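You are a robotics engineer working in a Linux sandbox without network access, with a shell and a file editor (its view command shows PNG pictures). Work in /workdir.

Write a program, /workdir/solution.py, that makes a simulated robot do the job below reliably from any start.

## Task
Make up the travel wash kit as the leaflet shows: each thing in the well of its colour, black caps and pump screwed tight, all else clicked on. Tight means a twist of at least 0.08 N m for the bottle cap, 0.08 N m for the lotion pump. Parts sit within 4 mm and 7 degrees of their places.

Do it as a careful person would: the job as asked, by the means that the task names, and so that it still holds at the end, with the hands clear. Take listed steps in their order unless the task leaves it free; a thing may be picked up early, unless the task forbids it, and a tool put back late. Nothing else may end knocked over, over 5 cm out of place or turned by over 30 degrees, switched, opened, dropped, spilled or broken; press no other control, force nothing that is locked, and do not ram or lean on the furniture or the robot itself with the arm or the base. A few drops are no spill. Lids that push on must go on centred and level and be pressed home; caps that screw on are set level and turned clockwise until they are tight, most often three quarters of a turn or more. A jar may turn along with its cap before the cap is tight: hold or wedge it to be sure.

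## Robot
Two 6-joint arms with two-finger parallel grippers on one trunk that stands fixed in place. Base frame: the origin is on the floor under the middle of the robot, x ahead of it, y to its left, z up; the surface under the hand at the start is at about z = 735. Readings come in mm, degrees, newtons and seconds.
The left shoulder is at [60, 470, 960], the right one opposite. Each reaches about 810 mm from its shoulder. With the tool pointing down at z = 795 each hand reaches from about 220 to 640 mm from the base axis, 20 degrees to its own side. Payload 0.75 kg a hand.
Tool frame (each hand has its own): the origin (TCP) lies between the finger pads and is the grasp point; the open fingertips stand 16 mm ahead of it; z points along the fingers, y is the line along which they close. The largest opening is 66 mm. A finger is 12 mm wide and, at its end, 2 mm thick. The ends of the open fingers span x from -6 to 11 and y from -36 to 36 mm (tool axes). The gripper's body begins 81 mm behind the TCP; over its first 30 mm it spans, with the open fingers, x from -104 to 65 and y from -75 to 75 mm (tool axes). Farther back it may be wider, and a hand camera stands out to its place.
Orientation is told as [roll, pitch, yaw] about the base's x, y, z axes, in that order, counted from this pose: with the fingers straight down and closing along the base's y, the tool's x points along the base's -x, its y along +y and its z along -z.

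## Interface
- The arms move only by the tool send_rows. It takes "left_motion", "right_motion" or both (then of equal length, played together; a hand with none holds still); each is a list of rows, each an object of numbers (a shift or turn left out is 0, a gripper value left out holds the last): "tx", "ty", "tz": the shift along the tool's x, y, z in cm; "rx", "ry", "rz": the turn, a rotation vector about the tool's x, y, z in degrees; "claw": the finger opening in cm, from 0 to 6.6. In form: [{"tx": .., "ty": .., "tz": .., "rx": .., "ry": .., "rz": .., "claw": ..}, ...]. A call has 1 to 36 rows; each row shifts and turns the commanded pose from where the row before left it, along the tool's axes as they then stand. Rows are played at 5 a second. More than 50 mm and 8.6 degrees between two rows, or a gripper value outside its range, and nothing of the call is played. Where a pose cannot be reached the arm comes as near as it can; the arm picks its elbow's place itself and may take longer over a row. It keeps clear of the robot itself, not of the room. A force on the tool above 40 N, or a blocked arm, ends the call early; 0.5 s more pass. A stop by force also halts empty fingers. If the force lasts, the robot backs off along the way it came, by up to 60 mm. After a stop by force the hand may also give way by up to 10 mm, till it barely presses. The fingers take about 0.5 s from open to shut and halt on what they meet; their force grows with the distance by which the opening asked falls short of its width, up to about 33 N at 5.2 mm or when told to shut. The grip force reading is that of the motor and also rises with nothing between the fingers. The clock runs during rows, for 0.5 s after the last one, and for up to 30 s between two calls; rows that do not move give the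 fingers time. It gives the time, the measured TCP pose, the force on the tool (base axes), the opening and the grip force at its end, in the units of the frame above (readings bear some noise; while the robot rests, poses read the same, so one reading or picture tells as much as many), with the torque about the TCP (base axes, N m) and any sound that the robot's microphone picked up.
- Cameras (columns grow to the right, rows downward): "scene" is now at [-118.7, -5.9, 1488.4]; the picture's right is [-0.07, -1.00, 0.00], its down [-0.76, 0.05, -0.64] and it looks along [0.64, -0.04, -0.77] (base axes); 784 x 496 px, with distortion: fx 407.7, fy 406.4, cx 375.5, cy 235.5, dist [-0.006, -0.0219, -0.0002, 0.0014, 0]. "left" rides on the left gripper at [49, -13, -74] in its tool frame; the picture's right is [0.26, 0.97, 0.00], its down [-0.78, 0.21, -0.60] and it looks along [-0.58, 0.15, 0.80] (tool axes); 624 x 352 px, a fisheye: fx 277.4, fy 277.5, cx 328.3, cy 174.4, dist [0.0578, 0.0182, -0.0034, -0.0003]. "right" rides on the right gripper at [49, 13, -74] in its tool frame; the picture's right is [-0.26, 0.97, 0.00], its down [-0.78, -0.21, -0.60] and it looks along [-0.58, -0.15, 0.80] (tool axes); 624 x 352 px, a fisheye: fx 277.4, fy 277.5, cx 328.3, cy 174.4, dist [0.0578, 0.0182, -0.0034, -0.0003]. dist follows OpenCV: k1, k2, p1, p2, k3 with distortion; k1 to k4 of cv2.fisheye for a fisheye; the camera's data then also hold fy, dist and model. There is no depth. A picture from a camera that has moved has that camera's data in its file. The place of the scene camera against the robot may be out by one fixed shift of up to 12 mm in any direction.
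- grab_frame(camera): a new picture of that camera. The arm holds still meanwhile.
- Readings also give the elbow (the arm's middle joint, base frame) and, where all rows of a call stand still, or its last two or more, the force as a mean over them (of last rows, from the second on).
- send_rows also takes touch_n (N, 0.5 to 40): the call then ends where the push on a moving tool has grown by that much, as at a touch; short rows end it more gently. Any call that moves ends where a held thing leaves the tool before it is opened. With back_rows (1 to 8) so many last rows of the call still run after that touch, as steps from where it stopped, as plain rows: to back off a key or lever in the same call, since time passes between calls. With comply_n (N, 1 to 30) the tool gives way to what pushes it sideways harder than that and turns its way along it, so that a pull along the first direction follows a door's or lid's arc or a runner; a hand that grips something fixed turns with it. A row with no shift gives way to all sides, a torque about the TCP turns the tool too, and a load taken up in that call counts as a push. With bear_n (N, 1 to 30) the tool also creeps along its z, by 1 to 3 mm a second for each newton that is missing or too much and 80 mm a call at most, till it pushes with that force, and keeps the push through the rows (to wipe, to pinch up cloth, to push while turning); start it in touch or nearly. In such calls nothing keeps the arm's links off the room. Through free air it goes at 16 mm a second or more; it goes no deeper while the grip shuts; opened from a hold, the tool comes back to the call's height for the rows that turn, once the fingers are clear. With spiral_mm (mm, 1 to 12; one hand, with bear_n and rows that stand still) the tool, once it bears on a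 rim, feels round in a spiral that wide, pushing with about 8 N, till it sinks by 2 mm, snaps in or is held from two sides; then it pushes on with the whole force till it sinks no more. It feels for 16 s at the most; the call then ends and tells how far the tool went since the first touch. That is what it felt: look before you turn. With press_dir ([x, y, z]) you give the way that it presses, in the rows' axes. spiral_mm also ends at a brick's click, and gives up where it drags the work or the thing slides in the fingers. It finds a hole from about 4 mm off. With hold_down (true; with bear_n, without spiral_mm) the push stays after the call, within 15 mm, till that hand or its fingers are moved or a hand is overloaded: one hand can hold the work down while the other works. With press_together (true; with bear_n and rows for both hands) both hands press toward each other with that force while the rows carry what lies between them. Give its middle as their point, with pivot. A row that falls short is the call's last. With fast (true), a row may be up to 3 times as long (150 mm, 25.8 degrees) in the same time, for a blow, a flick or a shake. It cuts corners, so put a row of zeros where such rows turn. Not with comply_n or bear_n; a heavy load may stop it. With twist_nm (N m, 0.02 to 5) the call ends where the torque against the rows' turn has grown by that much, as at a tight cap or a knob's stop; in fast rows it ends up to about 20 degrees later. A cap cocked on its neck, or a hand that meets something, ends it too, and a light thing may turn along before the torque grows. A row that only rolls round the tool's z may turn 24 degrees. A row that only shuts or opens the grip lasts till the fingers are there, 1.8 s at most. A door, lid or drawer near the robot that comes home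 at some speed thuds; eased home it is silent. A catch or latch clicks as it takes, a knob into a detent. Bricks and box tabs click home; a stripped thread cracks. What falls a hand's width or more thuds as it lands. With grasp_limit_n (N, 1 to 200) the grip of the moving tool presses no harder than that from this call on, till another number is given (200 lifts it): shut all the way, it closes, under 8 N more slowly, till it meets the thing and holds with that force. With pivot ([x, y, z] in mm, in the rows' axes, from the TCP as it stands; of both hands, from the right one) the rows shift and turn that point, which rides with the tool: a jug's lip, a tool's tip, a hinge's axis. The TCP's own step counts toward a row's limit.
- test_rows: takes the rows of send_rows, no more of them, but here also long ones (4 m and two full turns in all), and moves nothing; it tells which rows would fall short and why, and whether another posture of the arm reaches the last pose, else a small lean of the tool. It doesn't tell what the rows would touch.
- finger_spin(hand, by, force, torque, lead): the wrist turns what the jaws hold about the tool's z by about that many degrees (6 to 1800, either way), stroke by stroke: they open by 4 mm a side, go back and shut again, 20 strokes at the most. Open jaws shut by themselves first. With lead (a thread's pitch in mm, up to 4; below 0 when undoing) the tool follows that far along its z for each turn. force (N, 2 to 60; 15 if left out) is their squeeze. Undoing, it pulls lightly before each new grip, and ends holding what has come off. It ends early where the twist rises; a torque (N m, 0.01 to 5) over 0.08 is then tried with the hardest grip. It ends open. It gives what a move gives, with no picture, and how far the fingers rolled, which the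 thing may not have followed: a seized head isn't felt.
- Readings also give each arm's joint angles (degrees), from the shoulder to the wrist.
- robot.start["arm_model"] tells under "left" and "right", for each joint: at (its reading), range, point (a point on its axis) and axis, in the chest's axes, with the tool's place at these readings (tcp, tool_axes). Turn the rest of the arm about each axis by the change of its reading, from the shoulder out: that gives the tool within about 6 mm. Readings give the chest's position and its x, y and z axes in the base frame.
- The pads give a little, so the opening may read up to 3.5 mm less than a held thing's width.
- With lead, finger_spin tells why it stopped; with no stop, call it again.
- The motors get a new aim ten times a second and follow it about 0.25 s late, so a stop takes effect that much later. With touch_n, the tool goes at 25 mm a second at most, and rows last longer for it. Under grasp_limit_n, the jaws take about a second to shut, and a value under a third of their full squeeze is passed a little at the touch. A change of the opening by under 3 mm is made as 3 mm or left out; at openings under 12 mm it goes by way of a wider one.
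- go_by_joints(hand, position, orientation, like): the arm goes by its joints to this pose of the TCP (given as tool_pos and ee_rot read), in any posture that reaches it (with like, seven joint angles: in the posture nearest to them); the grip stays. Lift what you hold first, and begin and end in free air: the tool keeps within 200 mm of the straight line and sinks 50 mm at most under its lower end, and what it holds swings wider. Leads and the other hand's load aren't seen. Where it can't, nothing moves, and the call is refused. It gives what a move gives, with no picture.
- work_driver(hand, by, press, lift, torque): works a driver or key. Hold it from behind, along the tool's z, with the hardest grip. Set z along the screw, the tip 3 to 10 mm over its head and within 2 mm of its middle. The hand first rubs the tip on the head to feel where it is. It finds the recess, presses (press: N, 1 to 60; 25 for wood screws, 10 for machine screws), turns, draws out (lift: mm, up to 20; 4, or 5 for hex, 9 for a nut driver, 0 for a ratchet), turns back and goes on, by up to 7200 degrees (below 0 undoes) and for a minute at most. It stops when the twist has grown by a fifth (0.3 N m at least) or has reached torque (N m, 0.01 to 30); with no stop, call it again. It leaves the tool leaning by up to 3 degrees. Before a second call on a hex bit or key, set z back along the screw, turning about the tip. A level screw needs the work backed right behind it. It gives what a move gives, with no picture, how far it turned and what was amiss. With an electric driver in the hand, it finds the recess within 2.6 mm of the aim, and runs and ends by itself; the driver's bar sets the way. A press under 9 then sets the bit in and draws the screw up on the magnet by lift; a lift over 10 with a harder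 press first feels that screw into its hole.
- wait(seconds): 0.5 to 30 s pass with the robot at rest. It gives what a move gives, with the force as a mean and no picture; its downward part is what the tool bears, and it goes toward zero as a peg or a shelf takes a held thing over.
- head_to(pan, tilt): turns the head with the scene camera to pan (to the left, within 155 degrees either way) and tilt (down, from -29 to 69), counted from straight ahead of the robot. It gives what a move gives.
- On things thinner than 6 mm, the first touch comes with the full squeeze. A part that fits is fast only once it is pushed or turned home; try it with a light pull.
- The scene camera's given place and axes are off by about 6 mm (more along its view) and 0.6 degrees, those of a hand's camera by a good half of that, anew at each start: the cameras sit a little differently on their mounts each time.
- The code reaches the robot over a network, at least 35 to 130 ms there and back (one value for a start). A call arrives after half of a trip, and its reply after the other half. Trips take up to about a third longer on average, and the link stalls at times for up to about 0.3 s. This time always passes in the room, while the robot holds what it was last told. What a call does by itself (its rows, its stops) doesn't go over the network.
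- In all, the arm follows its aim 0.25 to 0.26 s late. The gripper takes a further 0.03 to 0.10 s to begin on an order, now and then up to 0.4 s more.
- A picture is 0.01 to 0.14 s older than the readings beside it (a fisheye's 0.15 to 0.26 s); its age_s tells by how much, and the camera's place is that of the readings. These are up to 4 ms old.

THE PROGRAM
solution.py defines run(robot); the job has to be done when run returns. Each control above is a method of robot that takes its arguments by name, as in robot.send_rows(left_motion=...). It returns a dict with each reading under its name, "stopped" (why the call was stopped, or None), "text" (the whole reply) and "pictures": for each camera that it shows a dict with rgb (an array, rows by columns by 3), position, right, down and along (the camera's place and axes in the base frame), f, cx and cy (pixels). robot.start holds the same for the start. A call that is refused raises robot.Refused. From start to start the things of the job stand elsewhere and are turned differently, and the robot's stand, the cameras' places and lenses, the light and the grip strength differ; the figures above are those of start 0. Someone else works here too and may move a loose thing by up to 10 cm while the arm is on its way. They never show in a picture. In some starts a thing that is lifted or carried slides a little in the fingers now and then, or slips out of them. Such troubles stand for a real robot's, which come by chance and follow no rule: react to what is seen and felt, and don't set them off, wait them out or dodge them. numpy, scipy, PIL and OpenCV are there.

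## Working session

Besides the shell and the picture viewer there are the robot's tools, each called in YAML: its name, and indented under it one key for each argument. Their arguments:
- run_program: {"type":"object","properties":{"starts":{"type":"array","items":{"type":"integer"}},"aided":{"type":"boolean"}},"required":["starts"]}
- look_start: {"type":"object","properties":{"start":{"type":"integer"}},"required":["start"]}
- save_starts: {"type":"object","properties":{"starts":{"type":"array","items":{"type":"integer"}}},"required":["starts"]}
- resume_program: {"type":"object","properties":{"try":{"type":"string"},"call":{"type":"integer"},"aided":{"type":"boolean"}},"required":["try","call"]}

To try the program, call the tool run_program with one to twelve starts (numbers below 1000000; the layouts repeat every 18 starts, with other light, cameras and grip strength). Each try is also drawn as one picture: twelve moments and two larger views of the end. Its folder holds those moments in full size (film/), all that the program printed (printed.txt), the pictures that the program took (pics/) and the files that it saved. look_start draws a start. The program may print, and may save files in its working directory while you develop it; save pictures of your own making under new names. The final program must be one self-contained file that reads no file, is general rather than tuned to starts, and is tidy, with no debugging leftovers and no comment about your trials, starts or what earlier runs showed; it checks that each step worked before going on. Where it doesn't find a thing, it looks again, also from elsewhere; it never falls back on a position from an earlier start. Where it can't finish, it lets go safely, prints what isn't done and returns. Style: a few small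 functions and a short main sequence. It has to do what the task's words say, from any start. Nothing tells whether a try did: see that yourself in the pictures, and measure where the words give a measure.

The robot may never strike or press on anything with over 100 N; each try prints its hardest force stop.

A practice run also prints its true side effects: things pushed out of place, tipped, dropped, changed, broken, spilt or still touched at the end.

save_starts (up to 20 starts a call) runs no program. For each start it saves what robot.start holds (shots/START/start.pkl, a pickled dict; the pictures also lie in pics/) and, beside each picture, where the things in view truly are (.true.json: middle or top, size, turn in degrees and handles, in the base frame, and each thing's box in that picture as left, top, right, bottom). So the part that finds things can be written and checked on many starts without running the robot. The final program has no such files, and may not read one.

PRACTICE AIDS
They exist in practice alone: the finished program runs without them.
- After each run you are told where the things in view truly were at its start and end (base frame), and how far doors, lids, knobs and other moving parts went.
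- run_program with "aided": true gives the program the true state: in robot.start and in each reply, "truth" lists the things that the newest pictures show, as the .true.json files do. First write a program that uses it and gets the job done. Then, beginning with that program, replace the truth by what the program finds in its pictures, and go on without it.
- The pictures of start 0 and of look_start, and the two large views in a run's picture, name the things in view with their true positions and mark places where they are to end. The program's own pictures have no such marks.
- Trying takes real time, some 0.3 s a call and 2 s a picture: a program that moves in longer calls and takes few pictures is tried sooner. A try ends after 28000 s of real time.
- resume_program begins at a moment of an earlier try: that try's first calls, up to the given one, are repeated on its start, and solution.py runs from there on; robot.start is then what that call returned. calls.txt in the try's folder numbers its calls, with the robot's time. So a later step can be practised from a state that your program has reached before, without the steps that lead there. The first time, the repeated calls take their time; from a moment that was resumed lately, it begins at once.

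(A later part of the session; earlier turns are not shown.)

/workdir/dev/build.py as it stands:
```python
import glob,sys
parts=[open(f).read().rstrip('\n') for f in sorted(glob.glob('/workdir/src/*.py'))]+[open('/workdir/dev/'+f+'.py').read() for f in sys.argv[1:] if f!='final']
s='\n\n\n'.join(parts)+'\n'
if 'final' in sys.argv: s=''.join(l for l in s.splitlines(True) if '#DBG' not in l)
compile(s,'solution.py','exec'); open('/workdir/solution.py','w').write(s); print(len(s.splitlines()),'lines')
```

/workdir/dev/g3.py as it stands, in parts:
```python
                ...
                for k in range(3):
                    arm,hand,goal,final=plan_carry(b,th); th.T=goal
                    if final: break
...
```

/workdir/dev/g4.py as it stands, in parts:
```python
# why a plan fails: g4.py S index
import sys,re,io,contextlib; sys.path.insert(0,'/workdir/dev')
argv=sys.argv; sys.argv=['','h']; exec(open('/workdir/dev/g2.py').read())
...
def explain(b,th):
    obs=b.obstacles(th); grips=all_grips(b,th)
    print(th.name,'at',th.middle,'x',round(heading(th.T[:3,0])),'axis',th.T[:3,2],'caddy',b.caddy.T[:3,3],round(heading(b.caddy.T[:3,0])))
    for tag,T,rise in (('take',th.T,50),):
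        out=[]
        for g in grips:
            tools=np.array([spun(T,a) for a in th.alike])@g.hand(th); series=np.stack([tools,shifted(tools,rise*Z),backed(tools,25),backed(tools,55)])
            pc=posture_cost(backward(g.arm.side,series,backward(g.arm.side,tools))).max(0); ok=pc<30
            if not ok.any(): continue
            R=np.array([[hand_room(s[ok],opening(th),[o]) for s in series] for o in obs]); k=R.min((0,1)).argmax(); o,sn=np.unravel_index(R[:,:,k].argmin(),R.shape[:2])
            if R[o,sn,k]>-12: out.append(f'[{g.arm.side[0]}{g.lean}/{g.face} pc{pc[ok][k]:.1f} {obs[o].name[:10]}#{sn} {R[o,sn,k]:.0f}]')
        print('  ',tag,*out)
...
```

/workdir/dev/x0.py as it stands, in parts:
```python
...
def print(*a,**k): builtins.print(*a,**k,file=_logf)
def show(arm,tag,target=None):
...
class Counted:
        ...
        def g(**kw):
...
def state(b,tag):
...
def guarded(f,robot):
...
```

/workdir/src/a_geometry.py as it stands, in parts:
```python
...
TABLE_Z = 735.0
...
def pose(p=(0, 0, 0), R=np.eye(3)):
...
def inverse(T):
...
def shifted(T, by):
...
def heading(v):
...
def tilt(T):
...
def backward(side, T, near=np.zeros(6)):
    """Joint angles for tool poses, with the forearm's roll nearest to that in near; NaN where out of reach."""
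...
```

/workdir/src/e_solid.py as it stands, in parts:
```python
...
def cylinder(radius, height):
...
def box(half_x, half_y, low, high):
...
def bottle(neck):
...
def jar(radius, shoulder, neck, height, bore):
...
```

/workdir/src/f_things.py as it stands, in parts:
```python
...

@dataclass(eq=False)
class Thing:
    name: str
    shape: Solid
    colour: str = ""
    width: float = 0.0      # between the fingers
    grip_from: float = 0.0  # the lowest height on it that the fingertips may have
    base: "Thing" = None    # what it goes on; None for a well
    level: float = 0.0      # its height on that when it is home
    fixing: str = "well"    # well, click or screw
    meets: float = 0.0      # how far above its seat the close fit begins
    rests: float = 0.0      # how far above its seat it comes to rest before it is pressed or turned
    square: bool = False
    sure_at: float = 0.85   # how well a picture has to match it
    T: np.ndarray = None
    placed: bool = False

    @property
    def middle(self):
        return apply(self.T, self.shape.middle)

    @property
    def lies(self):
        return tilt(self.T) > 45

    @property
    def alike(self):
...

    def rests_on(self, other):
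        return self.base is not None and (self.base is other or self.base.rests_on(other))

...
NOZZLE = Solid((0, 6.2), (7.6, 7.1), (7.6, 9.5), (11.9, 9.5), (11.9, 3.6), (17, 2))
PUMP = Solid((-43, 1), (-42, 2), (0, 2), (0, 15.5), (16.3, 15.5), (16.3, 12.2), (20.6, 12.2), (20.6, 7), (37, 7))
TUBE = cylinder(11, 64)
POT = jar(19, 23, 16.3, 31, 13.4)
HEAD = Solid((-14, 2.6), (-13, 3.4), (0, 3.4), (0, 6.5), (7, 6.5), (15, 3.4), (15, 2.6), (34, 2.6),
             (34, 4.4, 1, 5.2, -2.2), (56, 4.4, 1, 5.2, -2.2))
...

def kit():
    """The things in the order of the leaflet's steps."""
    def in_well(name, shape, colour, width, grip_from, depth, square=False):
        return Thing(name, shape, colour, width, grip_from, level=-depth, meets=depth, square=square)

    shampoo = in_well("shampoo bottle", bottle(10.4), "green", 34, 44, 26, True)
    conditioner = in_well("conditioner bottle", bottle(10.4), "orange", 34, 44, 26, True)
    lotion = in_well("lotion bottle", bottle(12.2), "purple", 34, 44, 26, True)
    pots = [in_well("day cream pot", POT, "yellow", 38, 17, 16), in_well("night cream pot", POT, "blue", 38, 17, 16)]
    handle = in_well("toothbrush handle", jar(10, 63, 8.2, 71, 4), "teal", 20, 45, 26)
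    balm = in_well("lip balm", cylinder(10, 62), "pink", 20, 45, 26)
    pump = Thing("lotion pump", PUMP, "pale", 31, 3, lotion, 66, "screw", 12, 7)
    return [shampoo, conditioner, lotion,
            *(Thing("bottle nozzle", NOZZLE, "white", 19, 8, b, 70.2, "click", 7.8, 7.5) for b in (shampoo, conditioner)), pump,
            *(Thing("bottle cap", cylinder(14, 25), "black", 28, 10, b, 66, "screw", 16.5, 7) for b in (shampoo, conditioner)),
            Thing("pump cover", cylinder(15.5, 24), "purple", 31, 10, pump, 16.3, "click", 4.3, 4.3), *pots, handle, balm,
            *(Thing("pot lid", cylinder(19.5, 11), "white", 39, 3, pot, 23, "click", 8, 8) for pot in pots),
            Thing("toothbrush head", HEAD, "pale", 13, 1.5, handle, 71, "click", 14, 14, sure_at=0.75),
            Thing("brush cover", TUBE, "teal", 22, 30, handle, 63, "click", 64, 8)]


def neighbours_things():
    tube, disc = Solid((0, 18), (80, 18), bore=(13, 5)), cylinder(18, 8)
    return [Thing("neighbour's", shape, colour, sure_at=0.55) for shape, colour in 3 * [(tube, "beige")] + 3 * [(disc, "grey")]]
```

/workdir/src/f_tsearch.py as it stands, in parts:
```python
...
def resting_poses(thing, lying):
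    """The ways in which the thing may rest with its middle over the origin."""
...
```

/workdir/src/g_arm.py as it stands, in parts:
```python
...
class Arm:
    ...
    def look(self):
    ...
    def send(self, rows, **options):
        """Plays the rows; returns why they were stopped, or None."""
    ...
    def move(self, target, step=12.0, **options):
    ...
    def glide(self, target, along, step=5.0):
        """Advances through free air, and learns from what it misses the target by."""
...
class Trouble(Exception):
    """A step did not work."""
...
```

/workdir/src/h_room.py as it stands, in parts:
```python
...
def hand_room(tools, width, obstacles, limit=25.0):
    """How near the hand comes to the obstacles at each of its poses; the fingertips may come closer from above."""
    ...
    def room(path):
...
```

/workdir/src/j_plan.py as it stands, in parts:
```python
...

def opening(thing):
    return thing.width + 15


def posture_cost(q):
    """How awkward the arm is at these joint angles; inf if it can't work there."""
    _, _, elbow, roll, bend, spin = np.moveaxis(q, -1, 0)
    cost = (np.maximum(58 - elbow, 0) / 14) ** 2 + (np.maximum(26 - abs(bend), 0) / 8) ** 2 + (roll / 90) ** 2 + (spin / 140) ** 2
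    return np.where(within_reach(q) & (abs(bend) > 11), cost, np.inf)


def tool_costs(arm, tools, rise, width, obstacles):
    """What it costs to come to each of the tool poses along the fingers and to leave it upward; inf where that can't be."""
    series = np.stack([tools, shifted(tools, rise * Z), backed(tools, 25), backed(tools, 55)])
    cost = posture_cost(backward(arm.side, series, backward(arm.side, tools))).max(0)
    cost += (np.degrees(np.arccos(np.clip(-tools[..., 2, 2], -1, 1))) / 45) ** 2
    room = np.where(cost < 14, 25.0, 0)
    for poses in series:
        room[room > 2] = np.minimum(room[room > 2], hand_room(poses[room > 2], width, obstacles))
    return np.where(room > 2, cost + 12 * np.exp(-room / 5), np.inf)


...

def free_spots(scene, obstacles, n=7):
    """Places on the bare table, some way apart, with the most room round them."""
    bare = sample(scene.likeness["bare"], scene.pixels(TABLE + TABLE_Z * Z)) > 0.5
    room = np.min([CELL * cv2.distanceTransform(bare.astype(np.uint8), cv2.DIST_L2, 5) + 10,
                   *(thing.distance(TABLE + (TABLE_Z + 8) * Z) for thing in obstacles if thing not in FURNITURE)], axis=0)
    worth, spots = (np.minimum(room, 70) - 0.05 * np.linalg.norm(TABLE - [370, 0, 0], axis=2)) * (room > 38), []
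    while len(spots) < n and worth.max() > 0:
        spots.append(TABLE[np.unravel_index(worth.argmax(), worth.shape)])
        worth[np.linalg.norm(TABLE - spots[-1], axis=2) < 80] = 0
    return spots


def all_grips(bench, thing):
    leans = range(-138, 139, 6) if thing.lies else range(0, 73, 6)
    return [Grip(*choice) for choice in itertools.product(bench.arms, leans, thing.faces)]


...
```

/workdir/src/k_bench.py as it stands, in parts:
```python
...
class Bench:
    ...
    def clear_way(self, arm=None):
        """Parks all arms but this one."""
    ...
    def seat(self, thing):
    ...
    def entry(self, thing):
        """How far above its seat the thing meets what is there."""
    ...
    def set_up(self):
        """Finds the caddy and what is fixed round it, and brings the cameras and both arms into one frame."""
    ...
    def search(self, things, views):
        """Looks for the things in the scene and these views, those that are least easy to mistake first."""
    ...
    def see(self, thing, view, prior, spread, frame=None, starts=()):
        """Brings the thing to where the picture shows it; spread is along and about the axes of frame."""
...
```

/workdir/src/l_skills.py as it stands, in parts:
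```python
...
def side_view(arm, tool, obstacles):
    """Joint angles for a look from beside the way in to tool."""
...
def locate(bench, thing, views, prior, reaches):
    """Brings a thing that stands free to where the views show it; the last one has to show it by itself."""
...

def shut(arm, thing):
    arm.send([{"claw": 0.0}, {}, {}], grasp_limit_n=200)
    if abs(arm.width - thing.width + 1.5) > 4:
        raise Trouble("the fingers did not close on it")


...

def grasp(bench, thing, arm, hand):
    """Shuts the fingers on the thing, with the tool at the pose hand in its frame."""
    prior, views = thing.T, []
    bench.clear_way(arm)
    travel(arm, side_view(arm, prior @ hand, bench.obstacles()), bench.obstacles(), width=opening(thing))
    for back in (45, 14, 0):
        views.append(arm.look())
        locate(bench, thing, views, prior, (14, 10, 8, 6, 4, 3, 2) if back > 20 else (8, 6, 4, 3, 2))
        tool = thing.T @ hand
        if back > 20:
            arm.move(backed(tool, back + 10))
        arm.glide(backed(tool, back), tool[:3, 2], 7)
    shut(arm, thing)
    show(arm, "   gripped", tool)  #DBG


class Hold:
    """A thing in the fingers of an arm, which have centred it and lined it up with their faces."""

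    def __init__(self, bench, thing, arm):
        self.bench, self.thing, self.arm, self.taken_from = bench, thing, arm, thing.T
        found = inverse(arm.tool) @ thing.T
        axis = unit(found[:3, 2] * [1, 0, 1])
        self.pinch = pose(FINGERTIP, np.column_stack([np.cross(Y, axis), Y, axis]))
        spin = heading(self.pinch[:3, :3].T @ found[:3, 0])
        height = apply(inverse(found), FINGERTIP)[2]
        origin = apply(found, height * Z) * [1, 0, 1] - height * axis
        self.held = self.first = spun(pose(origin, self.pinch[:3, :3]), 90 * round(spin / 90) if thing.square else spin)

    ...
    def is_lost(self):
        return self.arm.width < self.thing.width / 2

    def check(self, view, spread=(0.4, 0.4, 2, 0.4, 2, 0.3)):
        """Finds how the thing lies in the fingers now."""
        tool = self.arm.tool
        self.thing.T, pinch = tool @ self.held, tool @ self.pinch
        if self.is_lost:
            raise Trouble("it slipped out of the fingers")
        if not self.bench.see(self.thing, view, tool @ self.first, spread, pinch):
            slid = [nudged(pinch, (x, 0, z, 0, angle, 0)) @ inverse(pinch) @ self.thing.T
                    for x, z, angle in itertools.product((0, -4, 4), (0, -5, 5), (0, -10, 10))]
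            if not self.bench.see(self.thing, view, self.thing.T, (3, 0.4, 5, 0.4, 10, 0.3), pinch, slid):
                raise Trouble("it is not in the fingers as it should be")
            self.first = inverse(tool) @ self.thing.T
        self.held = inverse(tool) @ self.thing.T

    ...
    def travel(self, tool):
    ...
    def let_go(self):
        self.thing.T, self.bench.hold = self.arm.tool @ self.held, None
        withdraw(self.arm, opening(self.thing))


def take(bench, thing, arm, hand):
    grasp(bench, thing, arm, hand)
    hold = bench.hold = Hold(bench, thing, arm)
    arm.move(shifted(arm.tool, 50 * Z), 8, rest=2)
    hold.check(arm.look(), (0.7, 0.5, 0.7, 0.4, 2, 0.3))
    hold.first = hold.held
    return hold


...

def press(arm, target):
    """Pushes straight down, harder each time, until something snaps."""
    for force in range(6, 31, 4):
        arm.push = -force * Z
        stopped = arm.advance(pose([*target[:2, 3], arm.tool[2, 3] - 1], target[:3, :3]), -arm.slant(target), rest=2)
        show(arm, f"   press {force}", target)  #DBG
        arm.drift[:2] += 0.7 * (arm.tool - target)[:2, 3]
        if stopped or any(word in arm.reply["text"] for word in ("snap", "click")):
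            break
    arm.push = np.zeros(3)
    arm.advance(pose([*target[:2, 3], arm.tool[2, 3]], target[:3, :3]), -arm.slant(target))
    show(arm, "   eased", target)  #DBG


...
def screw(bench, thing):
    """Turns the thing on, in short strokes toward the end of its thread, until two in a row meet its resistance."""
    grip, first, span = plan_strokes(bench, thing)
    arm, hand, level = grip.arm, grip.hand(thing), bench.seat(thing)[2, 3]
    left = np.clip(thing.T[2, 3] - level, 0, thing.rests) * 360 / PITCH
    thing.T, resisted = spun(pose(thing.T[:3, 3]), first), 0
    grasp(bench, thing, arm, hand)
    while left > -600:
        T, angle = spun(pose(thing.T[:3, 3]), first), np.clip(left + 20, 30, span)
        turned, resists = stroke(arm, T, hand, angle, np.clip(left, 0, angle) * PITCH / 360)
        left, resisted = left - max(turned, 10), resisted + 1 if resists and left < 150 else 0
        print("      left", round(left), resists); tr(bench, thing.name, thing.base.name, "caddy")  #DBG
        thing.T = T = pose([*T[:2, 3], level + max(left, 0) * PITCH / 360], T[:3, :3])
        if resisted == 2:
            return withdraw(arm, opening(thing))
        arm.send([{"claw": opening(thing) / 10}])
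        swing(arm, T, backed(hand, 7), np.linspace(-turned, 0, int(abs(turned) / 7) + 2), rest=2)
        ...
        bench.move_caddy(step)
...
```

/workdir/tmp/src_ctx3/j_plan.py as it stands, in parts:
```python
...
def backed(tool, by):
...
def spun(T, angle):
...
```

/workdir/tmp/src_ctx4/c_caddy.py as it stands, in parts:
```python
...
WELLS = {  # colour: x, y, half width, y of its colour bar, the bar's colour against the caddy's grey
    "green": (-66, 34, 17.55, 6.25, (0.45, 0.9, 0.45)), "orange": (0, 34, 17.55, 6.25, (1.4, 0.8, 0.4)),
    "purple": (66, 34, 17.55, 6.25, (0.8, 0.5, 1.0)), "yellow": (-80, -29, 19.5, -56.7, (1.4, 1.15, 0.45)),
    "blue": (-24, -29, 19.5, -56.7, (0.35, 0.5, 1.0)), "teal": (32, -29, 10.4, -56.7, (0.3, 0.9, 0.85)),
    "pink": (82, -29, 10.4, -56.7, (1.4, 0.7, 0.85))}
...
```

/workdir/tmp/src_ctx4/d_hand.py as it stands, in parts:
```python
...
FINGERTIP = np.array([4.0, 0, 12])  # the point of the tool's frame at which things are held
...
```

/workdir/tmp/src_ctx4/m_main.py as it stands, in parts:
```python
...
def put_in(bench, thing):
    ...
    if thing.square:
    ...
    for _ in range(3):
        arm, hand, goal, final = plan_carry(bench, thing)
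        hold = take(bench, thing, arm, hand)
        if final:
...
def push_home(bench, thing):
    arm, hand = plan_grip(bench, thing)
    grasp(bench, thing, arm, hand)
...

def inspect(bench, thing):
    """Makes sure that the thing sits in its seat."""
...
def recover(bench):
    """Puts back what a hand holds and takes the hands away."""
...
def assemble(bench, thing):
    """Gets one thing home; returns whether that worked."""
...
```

View /workdir/tmp/m.png

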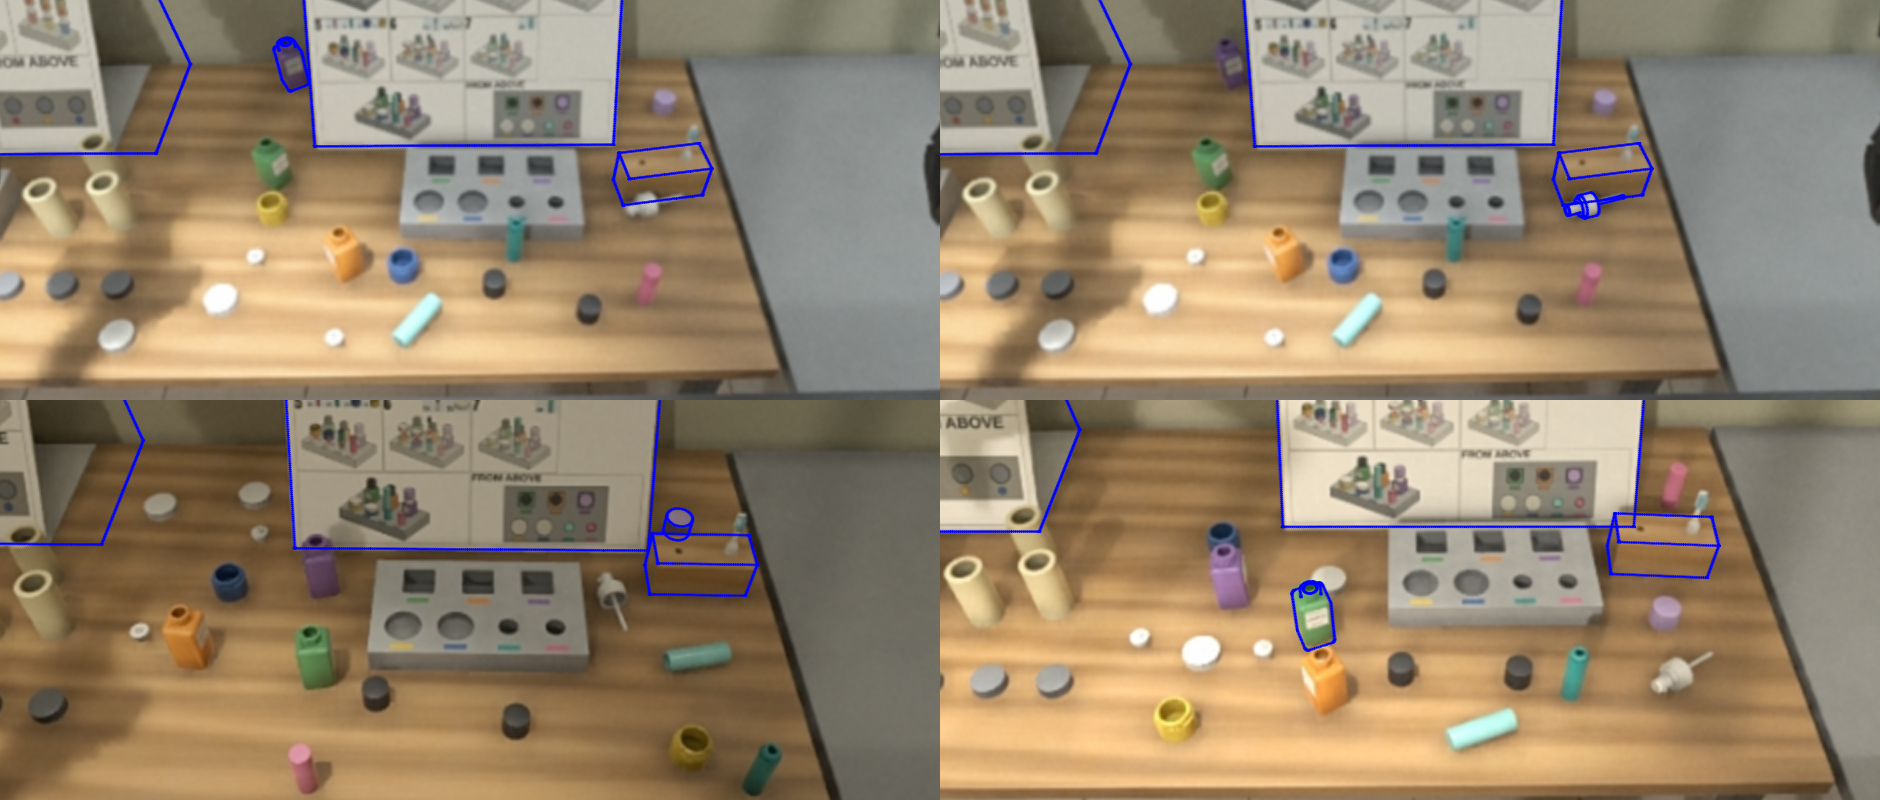

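```bash
cd /workdir && cat > dev/ed.py <<'E'
def sub(p,a,b):
    p='/workdir/src/'+p if '/' not in p else p
    s=open(p).read(); assert s.count(a)>=1,(p,a); open(p,'w').write(s.replace(a,b))
def between(p,a,b,new):
    p='/workdir/src/'+p if '/' not in p else p
    s=open(p).read(); i=s.index(a); j=s.index(b,i) if b else len(s); open(p,'w').write(s[:i]+new+s[j:])
E
python3 - <<'E'
import sys; sys.path.insert(0,'/workdir/dev')
from ed import *
p='f_things.py'
between(p,'    width: float = 0.0','    base: "Thing"','''    holds: tuple = ()       # where fingers can hold it, best first: its width there, the lowest height for their tips
''')
between(p,'    @property\n    def faces','    def rests_on','')
between(p,'def kit():','def neighbours','''def kit():
    """The things in the order of the leaflet's steps."""
    def in_well(name, shape, colour, depth, *holds):
        return Thing(name, shape, colour, holds, level=-depth, meets=depth, square=WELLS[colour][1] > 0)

    shampoo, conditioner, lotion = (
        in_well(f"{name} bottle", bottle(neck), colour, 26, (34, 44), (2 * neck, 67))
        for name, colour, neck in (("shampoo", "green", 10.4), ("conditioner", "orange", 10.4), ("lotion", "purple", 12.2)))
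    pots = [in_well(f"{name} cream pot", POT, colour, 16, (38, 17), (32.6, 23.5)) for name, colour in (("day", "yellow"), ("night", "blue"))]
    handle = in_well("toothbrush handle", jar(10, 63, 8.2, 71, 4), "teal", 26, (20, 45), (20, 52))
    balm = in_well("lip balm", cylinder(10, 62), "pink", 26, (20, 45), (20, 52))
    nozzles = [Thing("bottle nozzle", NOZZLE, "white", [(19, 8)], b, 70.2, "click", 7.8, 7.5) for b in (shampoo, conditioner)]
    pump = Thing("lotion pump", PUMP, "pale", [(31, 3), (14, 23)], lotion, 66, "screw", 12, 7)
    caps = [Thing("bottle cap", cylinder(14, 25), "black", [(28, 10), (28, 15)], b, 66, "screw", 16.5, 7) for b in (shampoo, conditioner)]
    cover = Thing("pump cover", cylinder(15.5, 24), "purple", [(31, 10), (31, 15)], pump, 16.3, "click", 4.3, 4.3)
    lids = [Thing("pot lid", cylinder(19.5, 11), "white", [(39, 3)], pot, 23, "click", 8, 8) for pot in pots]
    head = Thing("toothbrush head", HEAD, "pale", [(13, 1.5)], handle, 71, "click", 14, 14, sure_at=0.75)
    tube = Thing("brush cover", TUBE, "teal", [(22, 30), (22, 50), (22, 12)], handle, 63, "click", 64, 8)
    return [shampoo, conditioner, lotion, *nozzles, pump, *caps, cover, *pots, handle, balm, *lids, head, tube]


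''')
p='j_plan.py'
between(p,'@dataclass','def posture_cost','''@dataclass(eq=False)
class Grip:
    arm: Arm
    hand: np.ndarray  # the tool's pose in the thing's frame
    width: float
    opening: float
    on_flats: bool
    cost: float


def all_grips(bench, thing, spare=False):
    """The usual grips on the thing, and with spare the less good ones too."""
    leans, grips = range(-138, 139, 6) if thing.lies else range(0, 73, 6), []
    for arm, k, play in itertools.product(bench.arms, range(len(thing.holds) if spare else 1), (15, 8)[:1 + spare]):
        width, lowest = thing.holds[k]
        faces = range(0, 360, 12) if thing.shape is HEAD else range(0, 180, 10 if k else 90) if thing.square else (0,)
        for R in itertools.starmap(hand_axes, itertools.product(faces, leans)):
            hand = pose((lowest + 4.9 * abs(R[2, 0]) + 5.3 * abs(R[2, 2])) * Z - R @ FINGERTIP, R)
            grips.append(Grip(arm, hand, width, width + play, thing.square and not k, 3 * (k > 0) + 1.5 * (play < 15)))
    return grips


''')
between(p,'    room = np.where(cost < 14','def free_spots','''    room = np.where(cost < 14, 25.0, -9)
    for poses in series:
        room[room > -1] = np.minimum(room[room > -1], hand_room(poses[room > -1], width, obstacles))
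    return np.where(room > -1, cost + 14 * np.exp(-room / 5), np.inf)


def grip_costs(thing, grips, T, rise, obstacles):
    """For each grip that works at the thing's pose T: its cost, and the best of the poses that are alike to T."""
    alike, found = np.array([spun(T, angle) for angle in thing.alike]), {}
    for (arm, opening), some in itertools.groupby(grips, lambda grip: (grip.arm, grip.opening)):
        some = list(some)
        costs = tool_costs(arm, alike @ np.array([grip.hand for grip in some])[:, None], rise, opening, obstacles)
        found |= {grip: (cost.min(), alike[cost.argmin()]) for grip, cost in zip(some, costs) if cost.min() < np.inf}
    return found


def cheapest(takes, puts):
    """The grip that suits both ends best: cost, grip, the thing's pose to take it by, its pose when put."""
    options = [(takes[g][0] + puts[g][0] + g.cost, g, takes[g][1], puts[g][1]) for g in takes if g in puts]
    return min(options, key=lambda option: option[0], default=(np.inf, None, None, None))


''')
between(p,'def all_grips(bench, thing):',None,'''def carries(bench, thing, spare):
    """The best first carry, first straight to the seat and then by way of each stop on the table."""
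    obstacles, grips = bench.obstacles(thing), all_grips(bench, thing, spare)
    takes = grip_costs(thing, grips, thing.T, 50, obstacles)
    puts = grip_costs(thing, grips, bench.seat(thing), bench.entry(thing) + 30, obstacles)
    yield *cheapest(takes, puts), True
    if takes and puts and thing.shape is not HEAD:
        best = {g for costs in (takes, puts) for g in sorted(costs, key=lambda g: costs[g][0] + g.cost)[:60]}
        lying = thing.lies and not thing.square
        ways = resting_poses(thing, True)[::2] if lying else [spun(pose(TABLE_Z * Z), yaw) for yaw in range(0, 180 if thing.square else 1, 20)]
        for spot, way in itertools.product(free_spots(bench.scene, obstacles), ways):
            rests = grip_costs(thing, [g for g in grips if g in best], shifted(way, spot), 50, obstacles)
            first, second = cheapest(takes, rests), cheapest(rests, puts)
            yield first[0] + second[0] + 2, *first[1:], False


def plan_carry(bench, thing):
    """The next carry toward the thing's seat: the grip, where the thing goes, and whether that is the seat."""
    best = (np.inf,)
    for spare in (False, True):
        for option in carries(bench, thing, spare):
            best = min(best, option, key=lambda o: o[0])
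            if option[-1] and best[0] < 7 + 2 * thing.lies:
                break
        if best[0] < 11:
            break
    if best[0] == np.inf:
        raise Trouble("no grip reaches both it and its place")
    print("  plan", thing.name, round(best[0], 1), best[1].arm.side, round(180 - tilt(best[1].hand)), "w", best[1].width, best[1].opening, round(heading(best[2][:3, 0])), round(heading(best[3][:3, 0])), best[3][:3, 3], best[4])  #DBG
    _, grip, thing.T, goal, final = best
    return grip, goal, final


def plan_grip(bench, thing):
    """The grip that holds the thing best where it is."""
    costs = grip_costs(thing, all_grips(bench, thing, True), thing.T, 0, bench.obstacles(thing))
    if not costs:
        raise Trouble("no grip reaches it")
    _, grip, thing.T, _ = cheapest(costs, costs)
    return grip


def plan_strokes(bench, thing):
    """The grip that suits turning the thing best, the spin at which a stroke begins and how far it goes."""
    spins, best = np.arange(-180, 300, 6), (0, None, 0, 0)
    for grip in all_grips(bench, thing):
        tools = np.array([spun(pose(thing.T[:3, 3]), spin) for spin in spins]) @ grip.hand
        costs = tool_costs(grip.arm, tools, 0, grip.opening, bench.obstacles(thing))
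        costs[1:][abs(np.diff(backward(grip.arm.side, tools), axis=0)).max(1) > 20] = np.inf
        for steps in range(4, 17):
            windows = np.lib.stride_tricks.sliding_window_view(costs, steps + 1)
            worth = steps / (8 + windows.mean(1) + windows.max(1))
            best = max(best, (worth.max(), grip, spins[worth.argmax() + steps], 6 * steps), key=lambda option: option[0])
    if not best[0]:
        raise Trouble("no hand has room to turn it")
    print("  strokes", best[1].arm.side, round(180 - tilt(best[1].hand)), best[2:])  #DBG
    return best[1:]
''')
p='l_skills.py'
between(p,'def shut(','class Hold','''def shut(grip):
    grip.arm.send([{"claw": 0.0}, {}, {}], grasp_limit_n=200)
    if abs(grip.arm.width - grip.width + 1.5) > 4:
        raise Trouble("the fingers did not close on it")


def withdraw(arm, width):
    arm.push = np.zeros(3)
    arm.send([{"claw": min(width, 66) / 10}, {}])
    arm.move(backed(arm.tool, 45), 10, rest=0)


def grasp(bench, thing, grip):
    """Closes in on the thing, looking on the way, and shuts the fingers on it."""
    arm, prior, views = grip.arm, thing.T, []
    bench.clear_way(arm)
    travel(arm, side_view(arm, prior @ grip.hand, bench.obstacles()), bench.obstacles(), width=grip.opening)
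    for back in (45, 14, 0):
        views.append(arm.look())
        locate(bench, thing, views, prior, (14, 10, 8, 6, 4, 3, 2) if back > 20 else (8, 6, 4, 3, 2))
        tool = thing.T @ grip.hand
        if back > 20:
            arm.move(backed(tool, back + 10))
        arm.glide(backed(tool, back), tool[:3, 2], 7)
    shut(grip)
    show(arm, "   gripped", tool)  #DBG


''')
sub(p,'''    def __init__(self, bench, thing, arm):
        self.bench, self.thing, self.arm, self.taken_from = bench, thing, arm, thing.T
        found = inverse(arm.tool) @ thing.T''','''    def __init__(self, bench, thing, grip):
        self.bench, self.thing, self.grip, self.arm, self.taken_from = bench, thing, grip, grip.arm, thing.T
        found = inverse(grip.arm.tool) @ thing.T''')
sub(p,"if thing.square else spin)","if grip.on_flats else spin)")
sub(p,"self.arm.width < self.thing.width / 2","self.arm.width < self.grip.width / 2")
sub(p,"    def check(self, view, spread=(0.4, 0.4, 2, 0.4, 2, 0.3)):","    def check(self, view, spread=(0.4, 0.4, 2, 0.4, 2)):")
sub(p,"        if not self.bench.see(self.thing, view, tool @ self.first, spread, pinch):","        spin = 0.3 if self.grip.on_flats else 2\n        if not self.bench.see(self.thing, view, tool @ self.first, (*spread, spin), pinch):")
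sub(p,"(3, 0.4, 5, 0.4, 10, 0.3)","(3, 0.4, 5, 0.4, 10, spin)")
sub(p,"withdraw(self.arm, opening(self.thing))","withdraw(self.arm, self.grip.opening)")
between(p,'def take(','    hold.first = hold.held','''def take(bench, thing, grip):
    grasp(bench, thing, grip)
    hold = bench.hold = Hold(bench, thing, grip)
    grip.arm.move(shifted(grip.arm.tool, 50 * Z), 8, rest=2)
    hold.check(grip.arm.look(), (0.7, 0.5, 0.7, 0.4, 2))
''')
sub(p,"grip.arm, grip.hand(thing), bench","grip.arm, grip.hand, bench")
sub(p,"    grasp(bench, thing, arm, hand)\n    while","    grasp(bench, thing, grip)\n    while")
sub(p,"opening(thing)","grip.opening")
sub(p,"shut(arm, thing)","shut(grip)")
p='m_main.py'
sub(p,"""        arm, hand, goal, final = plan_carry(bench, thing)
        hold = take(bench, thing, arm, hand)""","""        grip, goal, final = plan_carry(bench, thing)
        hold = take(bench, thing, grip)""")
sub(p,"        press(arm, target)","        press(grip.arm, target)")
between(p,'    arm, hand = plan_grip','def inspect','''    grip = plan_grip(bench, thing)
    grasp(bench, thing, grip)
    press(grip.arm, grip.arm.tool)
    withdraw(grip.arm, grip.opening)


''')
sub('/workdir/dev/g3.py','arm,hand,goal,final=','grip,goal,final=')
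sub('/workdir/dev/g3.py',"""f'{m[2][0]}{m[3]}({m[1]})')(re.search(r' ([\\d.]+) (left|right) (-?\\d+)',l))""","""f'{m[2][0]}{m[3]}'+('' if float(m[4])==th.holds[0][0] else '*')+('' if float(m[5])-float(m[4])>10 else 'n')+f'({m[1]})')(re.search(r' ([\\d.]+) (left|right) (-?\\d+) w (\\S+) (\\S+)',l))""")
sub('/workdir/dev/g4.py','g.hand(th)','g.hand'); sub('/workdir/dev/g4.py','opening(th)','g.opening'); sub('/workdir/dev/g4.py','{g.lean}/{g.face}','{180-tilt(g.hand):.0f}/{g.opening}')
E
grep -n "opening(\|\.width\b" src/*.py | grep -v "arm.width\|self.width\|grip.width" ; (timeout 280 python3 dev/g3.py 19 21 23 25 26 > tmp/a.txt 2>&1 &) ; timeout 280 python3 dev/g3.py 28 30 31 33 ; sleep 25; cat tmp/a.txt
```

```text
src/j_plan.py:99:    print("  plan", thing.name, round(best[0], 1), best[1].arm.side, round(180 - tilt(best[1].hand)), "w", best[1].width, best[1].opening, round(heading(best[2][:3, 0])), round(heading(best[3][:3, 0])), best[3][:3, 3], best[4])  #DBG
28 bottle:l24(1.9) bottle:l42(5.2) bottle:l0(4.3)>r30(1.7) nozzle:l18(3.6) nozzle:l30(5.2) pump:r78(7.2)>Sr30/96 cap:l18(2.6)>Sl30/96 cap:l42(4.1)>Sl42/96 cover:r24(2.4) pot:r36(6.9) pot:l18(4.0) handle:r18(0.7) balm:l30(5.5) lid:l6(3.9) lid:l12(5.0) head:r18(5.4) cover:r72(9.0) t 11
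30 bottle:l36(2.3) bottle:l0(5.6)>r42(3.2) bottle:l0(3.9)>r24(1.7) nozzle:l24(4.6) nozzle:l36(5.4) pump:r72(6.1)>Sr24/96 cap:l24(3.0)>Sl36/96 cap:l36(4.7)>Sr30/96 cover:r18(1.7) pot:l12(3.7) pot:r18(4.2) handle:l30(2.4) balm:r12(0.6) lid:l12(3.9) lid:l18(4.6) head:r12(5.0) cover:r120(14.1)>r78(6.1) t 53
31 bottle:l0(3.6)>r24(1.4) bottle:r30(1.7) bottle:l0(2.7)>r0(0.5) nozzle:r18(4.0) nozzle:l18(6.9)>r12(2.8) pump:r66(5.2)>Sr6/96 cap:l48(4.6)>Sr30/96 cap:l0(5.4)>r12(1.9)>Sr12/96 cover:r6(1.3) pot:l24(5.1) pot:r6(3.6) handle:r6(0.3) balm:r12(0.6) lid:r12(3.9) lid:l36(7.7) head:r6(4.8) cover:r72(6.9) t 18
33 bottle:r42*(6.3) bottle:r48(5.6) bottle:l0(4.0)>r24(1.7) nozzle:l48(6.4) nozzle:l0(7.6)>r30(3.9) pump:r72(6.1)>Sr30/96 cap:r42(4.6)>Sr42/66 cap:r30(3.8)>Sr36/96 cover:r18(2.2) pot:l30(6.2) pot:l18(6.7)>r18(4.1) handle:r12(0.4) balm:r24(1.7) lid:l30(6.6) lid:l42(8.5) head:r12(5.0) cover:r72(5.8) t 13
19 bottle:l36(3.4) bottle:r36(3.3) bottle:r42(3.9) nozzle:l30(4.8) nozzle:l42(6.0) pump:r72(7.8)>Sr24/96 cap:l30(3.4)>Sl42/96 cap:l48(5.3)>Sr30/96 cover:r18(2.1) pot:r30(5.9) pot:l24(4.5) handle:r12(0.4) balm:r12(0.5) lid:l12(4.5) lid:l24(5.6) head:r12(5.0) cover:r96(8.1) t 7
21 bottle:l30(2.6) bottle:r42(4.0) bottle:l48*(9.7) nozzle:l24(4.5) nozzle:l42(5.6) pump:r66*n(17.5)>Sr18/96 cap:l24(2.8)>Sl36/96 cap:r24(3.6)>Sr30/96 cover:r24(1.8) pot:l12(3.7) pot:r24(4.4) handle:r12(0.5) balm:r12(0.5) lid:l6(4.3) lid:l18(5.7) head:r12(5.0) cover:l78(6.3) t 36
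23 bottle:l12(0.9) bottle:l30(3.0) bottle:l54(7.0) nozzle:l12(2.9) nozzle:l24(4.3) pump:r84*(12.1)>Sr36/96 cap:l30(2.7)>Sl18/96 cap:l24(2.5)>Sl30/96 cover:r30(2.6) pot:l30(5.4) pot:r30(6.4) handle:l18(0.7) balm:r12(0.9) lid:l0(3.8) lid:l12(4.8) head:r24(6.0) cover:r54(6.0) t 41
```

```bash
cd /workdir && cat tmp/a.txt | tail -2; cat > dev/x10.py <<'E'
def second_half(robot):
    b=Bench(robot); b.set_up()
    for t in b.things[:3]: b.fixtures.insert(0,Thing('virtual',box(17,17,0,100),T=b.seat(t)))
    for t in b.things[9:]:
        try: assemble(b,t)
        except robot.Refused as e: print('REFUSED',e); recover(b)
    b.clear_way(); state(b,'end')
def run(robot): guarded(second_half,robot)
E
python3 dev/build.py x0 x10
```

```text
25 bottle:l24(1.6) bottle:l42(5.5) bottle:l6(3.5)>r18(1.0) nozzle:l18(3.7) nozzle:l30(4.4) pump:r102*(13.6)>r72(5.0)>Sr18/96 cap:l24(2.4)>Sl24/96 cap:r30(2.9)>Sr30/90 cover:r30(14.4) pot:r30(6.0) pot:l18(4.1) handle:r12(0.7) balm:r30(1.3) lid:l30(5.5) lid:l30(7.0) head:r12(5.0) cover:r84(6.4) t 40
26 bottle:l42(4.5) bottle:l12(4.7)>r36(2.1) bottle:r12(0.7) nozzle:l36(5.3) nozzle:l48(6.6) pump:r78*n(12.4)>Sr12/96 cap:r36(3.4)>Sr36/96 cap:r18(2.1)>Sr24/96 cover:r6(1.7) pot:r18(4.0) pot:r12(3.8) handle:r6(0.3) balm:r6(0.7) lid:l18(4.7) lid:r12(5.1) head:r6(4.8) cover:r72(5.7) t 26
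1794 lines
```

run_program:
  starts: [36,38,40,42]
  aided: true

```text
start 36: the program ran to its end; ended at 2925 s after 1909 calls; force stops 1, the hardest at 49 N; side effects: kit day broken; picture: runs/023_start36/film.png
truly, at the start (base frame, mm): wash kit caddy middle [459.0, -71.0, 751.0], turned -89.0 degrees; shampoo bottle middle [376.0, 338.0, 774.0], turned 157.0 degrees; conditioner bottle middle [396.0, 172.0, 774.0], turned -65.0 degrees; lotion bottle middle [341.0, -44.0, 774.0], turned -143.0 degrees; day cream pot middle [336.0, -131.0, 750.0], turned 9.0 degrees; night cream pot middle [274.0, -157.0, 750.0], turned 88.0 degrees; toothbrush handle middle [251.0, -304.0, 770.0], turned -58.0 degrees; lip balm middle [265.0, -1.0, 766.0], turned 93.0 degrees; bottle nozzle middle [348.0, 114.0, 743.0], turned -118.0 degrees; bottle cap middle [531.0, 309.0, 747.0], turned 20.0 degrees; bottle nozzle middle [411.0, 96.0, 743.0], turned 122.0 degrees; bottle cap middle [335.0, 167.0, 747.0], turned -128.0 degrees; pot lid middle [296.0, 273.0, 740.0], turned 49.0 degrees; pot lid middle [575.0, 207.0, 740.0], turned 82.0 degrees; lotion pump middle [298.0, -332.0, 750.0], turned -87.0 degrees; pump cover middle [404.0, -314.0, 747.0], turned -77.0 degrees
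truly, at the end (base frame, mm): wash kit caddy middle [464.0, -63.0, 751.0], turned -92.0 degrees; shampoo bottle middle [376.0, 338.0, 774.0], turned 157.0 degrees; conditioner bottle middle [396.0, 172.0, 774.0], turned -65.0 degrees; lotion bottle middle [341.0, -44.0, 774.0], turned -143.0 degrees; day cream pot middle [338.0, -128.0, 750.0], turned 9.0 degrees; night cream pot middle [275.0, -154.0, 750.0], turned 97.0 degrees; toothbrush handle middle [251.0, -304.0, 770.0], turned -46.0 degrees; lip balm middle [266.0, 4.0, 766.0], turned 85.0 degrees; bottle nozzle middle [348.0, 114.0, 743.0], turned -118.0 degrees; bottle cap middle [531.0, 309.0, 747.0], turned 20.0 degrees; bottle nozzle middle [411.0, 96.0, 743.0], turned 122.0 degrees; bottle cap middle [335.0, 167.0, 747.0], turned -128.0 degrees; pot lid middle [296.0, 273.0, 740.0], turned 49.0 degrees; pot lid middle [575.0, 207.0, 740.0], turned 82.0 degrees; lotion pump middle [298.0, -332.0, 750.0], turned -87.0 degrees; pump cover middle [404.0, -314.0, 747.0], turned -77.0 degrees

start 38: the program ran to its end; ended at 2770 s after 1642 calls; force stops 0; side effects: kit day broken; picture: runs/023_start38/film.png
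truly, at the start (base frame, mm): wash kit caddy middle [450.0, -102.0, 751.0], turned -89.0 degrees; shampoo bottle middle [560.0, 261.0, 774.0], turned -63.0 degrees; conditioner bottle middle [363.0, 165.0, 774.0], turned 5.0 degrees; lotion bottle middle [443.0, 236.0, 774.0], turned 88.0 degrees; day cream pot middle [288.0, -186.0, 750.0], turned -110.0 degrees; night cream pot middle [274.0, 211.0, 750.0], turned -142.0 degrees; toothbrush handle middle [352.0, -375.0, 770.0], turned -75.0 degrees; lip balm middle [501.0, -248.0, 766.0], turned -170.0 degrees; bottle nozzle middle [400.0, 40.0, 743.0], turned -90.0 degrees; bottle cap middle [287.0, -56.0, 747.0], turned 0.0 degrees; bottle nozzle middle [364.0, 270.0, 743.0], turned -172.0 degrees; bottle cap middle [294.0, 148.0, 747.0], turned 175.0 degrees; pot lid middle [338.0, 34.0, 740.0], turned 156.0 degrees; pot lid middle [555.0, 161.0, 740.0], turned -64.0 degrees; lotion pump middle [315.0, -296.0, 750.0], turned -132.0 degrees; pump cover middle [494.0, -409.0, 747.0], turned -6.0 degrees
truly, at the end (base frame, mm): wash kit caddy middle [448.0, -114.0, 751.0], turned -85.0 degrees; shampoo bottle middle [560.0, 261.0, 774.0], turned -63.0 degrees; conditioner bottle middle [363.0, 165.0, 774.0], turned 5.0 degrees; lotion bottle middle [443.0, 236.0, 774.0], turned 88.0 degrees; day cream pot middle [292.0, -189.0, 750.0], turned -110.0 degrees; night cream pot middle [283.0, 203.0, 750.0], turned -140.0 degrees; toothbrush handle middle [366.0, -367.0, 771.0], turned -80.0 degrees; lip balm middle [506.0, -248.0, 766.0], turned -176.0 degrees; bottle nozzle middle [400.0, 40.0, 743.0], turned -90.0 degrees; bottle cap middle [287.0, -56.0, 747.0], turned 0.0 degrees; bottle nozzle middle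 [364.0, 270.0, 743.0], turned -172.0 degrees; bottle cap middle [294.0, 148.0, 747.0], turned 175.0 degrees; pot lid middle [283.0, 203.0, 765.0], turned 165.0 degrees; pot lid middle [292.0, -189.0, 765.0], turned -134.0 degrees; lotion pump middle [315.0, -296.0, 750.0], turned -132.0 degrees; pump cover middle [494.0, -409.0, 747.0], turned -6.0 degrees

start 40: the program ran to its end; ended at 1475 s after 965 calls; force stops 0; side effects: kit day broken; picture: runs/023_start40/film.png
truly, at the start (base frame, mm): wash kit caddy middle [499.0, 2.0, 751.0], turned -92.0 degrees; shampoo bottle middle [527.0, 221.0, 774.0], turned -1.0 degrees; conditioner bottle middle [447.0, 259.0, 774.0], turned 51.0 degrees; lotion bottle middle [389.0, 198.0, 774.0], turned 77.0 degrees; day cream pot middle [346.0, -245.0, 750.0], turned 160.0 degrees; night cream pot middle [315.0, 96.0, 750.0], turned -162.0 degrees; toothbrush handle middle [392.0, 20.0, 770.0], turned -21.0 degrees; lip balm middle [477.0, -256.0, 766.0], turned -94.0 degrees; bottle nozzle middle [288.0, 155.0, 743.0], turned 178.0 degrees; bottle cap middle [383.0, -69.0, 747.0], turned 141.0 degrees; bottle nozzle middle [488.0, 363.0, 743.0], turned -27.0 degrees; bottle cap middle [312.0, 256.0, 747.0], turned -108.0 degrees; pot lid middle [303.0, 318.0, 740.0], turned -47.0 degrees; pot lid middle [574.0, 292.0, 740.0], turned -128.0 degrees; lotion pump middle [477.0, -187.0, 750.0], turned 135.0 degrees; pump cover middle [454.0, -326.0, 747.0], turned 105.0 degrees
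truly, at the end (base frame, mm): wash kit caddy middle [495.0, 4.0, 751.0], turned -91.0 degrees; shampoo bottle middle [527.0, 221.0, 774.0], turned -1.0 degrees; conditioner bottle middle [447.0, 259.0, 774.0], turned 51.0 degrees; lotion bottle middle [389.0, 198.0, 774.0], turned 77.0 degrees; day cream pot middle [434.0, -267.0, 750.0], turned 159.0 degrees; night cream pot middle [316.0, 92.0, 750.0], turned -173.0 degrees; toothbrush handle middle [368.0, -21.0, 745.0], turned -47.0 degrees; lip balm middle [477.0, -256.0, 766.0], turned -94.0 degrees; bottle nozzle middle [288.0, 155.0, 743.0], turned 178.0 degrees; bottle cap middle [383.0, -69.0, 747.0], turned 141.0 degrees; bottle nozzle middle [488.0, 363.0, 743.0], turned -27.0 degrees; bottle cap middle [312.0, 256.0, 747.0], turned -108.0 degrees; pot lid middle [303.0, 318.0, 740.0], turned -47.0 degrees; pot lid middle [574.0, 292.0, 740.0], turned -128.0 degrees; lotion pump middle [477.0, -187.0, 750.0], turned 135.0 degrees; pump cover middle [454.0, -326.0, 747.0], turned 105.0 degrees

start 42: the program ran to its end; ended at 5285 s after 2865 calls; force stops 4, the hardest at 41 N; side effects: none; picture: runs/023_start42/film.png
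truly, at the start (base frame, mm): wash kit caddy middle [501.0, 6.0, 751.0], turned -95.0 degrees; shampoo bottle middle [384.0, 6.0, 774.0], turned -78.0 degrees; conditioner bottle middle [594.0, 333.0, 774.0], turned 26.0 degrees; lotion bottle middle [311.0, 200.0, 774.0], turned -42.0 degrees; day cream pot middle [305.0, 97.0, 750.0], turned -72.0 degrees; night cream pot middle [371.0, -163.0, 750.0], turned 91.0 degrees; toothbrush handle middle [401.0, -242.0, 770.0], turned -147.0 degrees; lip balm middle [388.0, -69.0, 766.0], turned -133.0 degrees; bottle nozzle middle [396.0, 275.0, 743.0], turned -64.0 degrees; bottle cap middle [328.0, -33.0, 747.0], turned 55.0 degrees; bottle nozzle middle [472.0, 229.0, 743.0], turned 96.0 degrees; bottle cap middle [365.0, 66.0, 747.0], turned -78.0 degrees; pot lid middle [395.0, 350.0, 740.0], turned 44.0 degrees; pot lid middle [531.0, 180.0, 740.0], turned -139.0 degrees; lotion pump middle [444.0, -171.0, 750.0], turned 121.0 degrees; pump cover middle [309.0, -231.0, 747.0], turned 45.0 degrees
truly, at the end (base frame, mm): wash kit caddy middle [500.0, 6.0, 751.0], turned -96.0 degrees; shampoo bottle middle [394.0, 15.0, 774.0], turned -80.0 degrees; conditioner bottle middle [594.0, 333.0, 774.0], turned 26.0 degrees; lotion bottle middle [311.0, 200.0, 774.0], turned -42.0 degrees; day cream pot middle [339.0, 44.0, 750.0], turned -50.0 degrees; night cream pot middle [300.0, 131.0, 750.0], turned 112.0 degrees; toothbrush handle middle [426.0, -224.0, 771.0], turned -144.0 degrees; lip balm middle [391.0, -64.0, 766.0], turned -127.0 degrees; bottle nozzle middle [396.0, 275.0, 743.0], turned -64.0 degrees; bottle cap middle [328.0, -33.0, 747.0], turned 55.0 degrees; bottle nozzle middle [472.0, 229.0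, 743.0], turned 96.0 degrees; bottle cap middle [371.0, 71.0, 747.0], turned -83.0 degrees; pot lid middle [339.0, 44.0, 765.0], turned 72.0 degrees; pot lid middle [300.0, 131.0, 765.0], turned -175.0 degrees; lotion pump middle [444.0, -171.0, 750.0], turned 121.0 degrees; pump cover middle [307.0, -260.0, 747.0], turned -32.0 degrees
```

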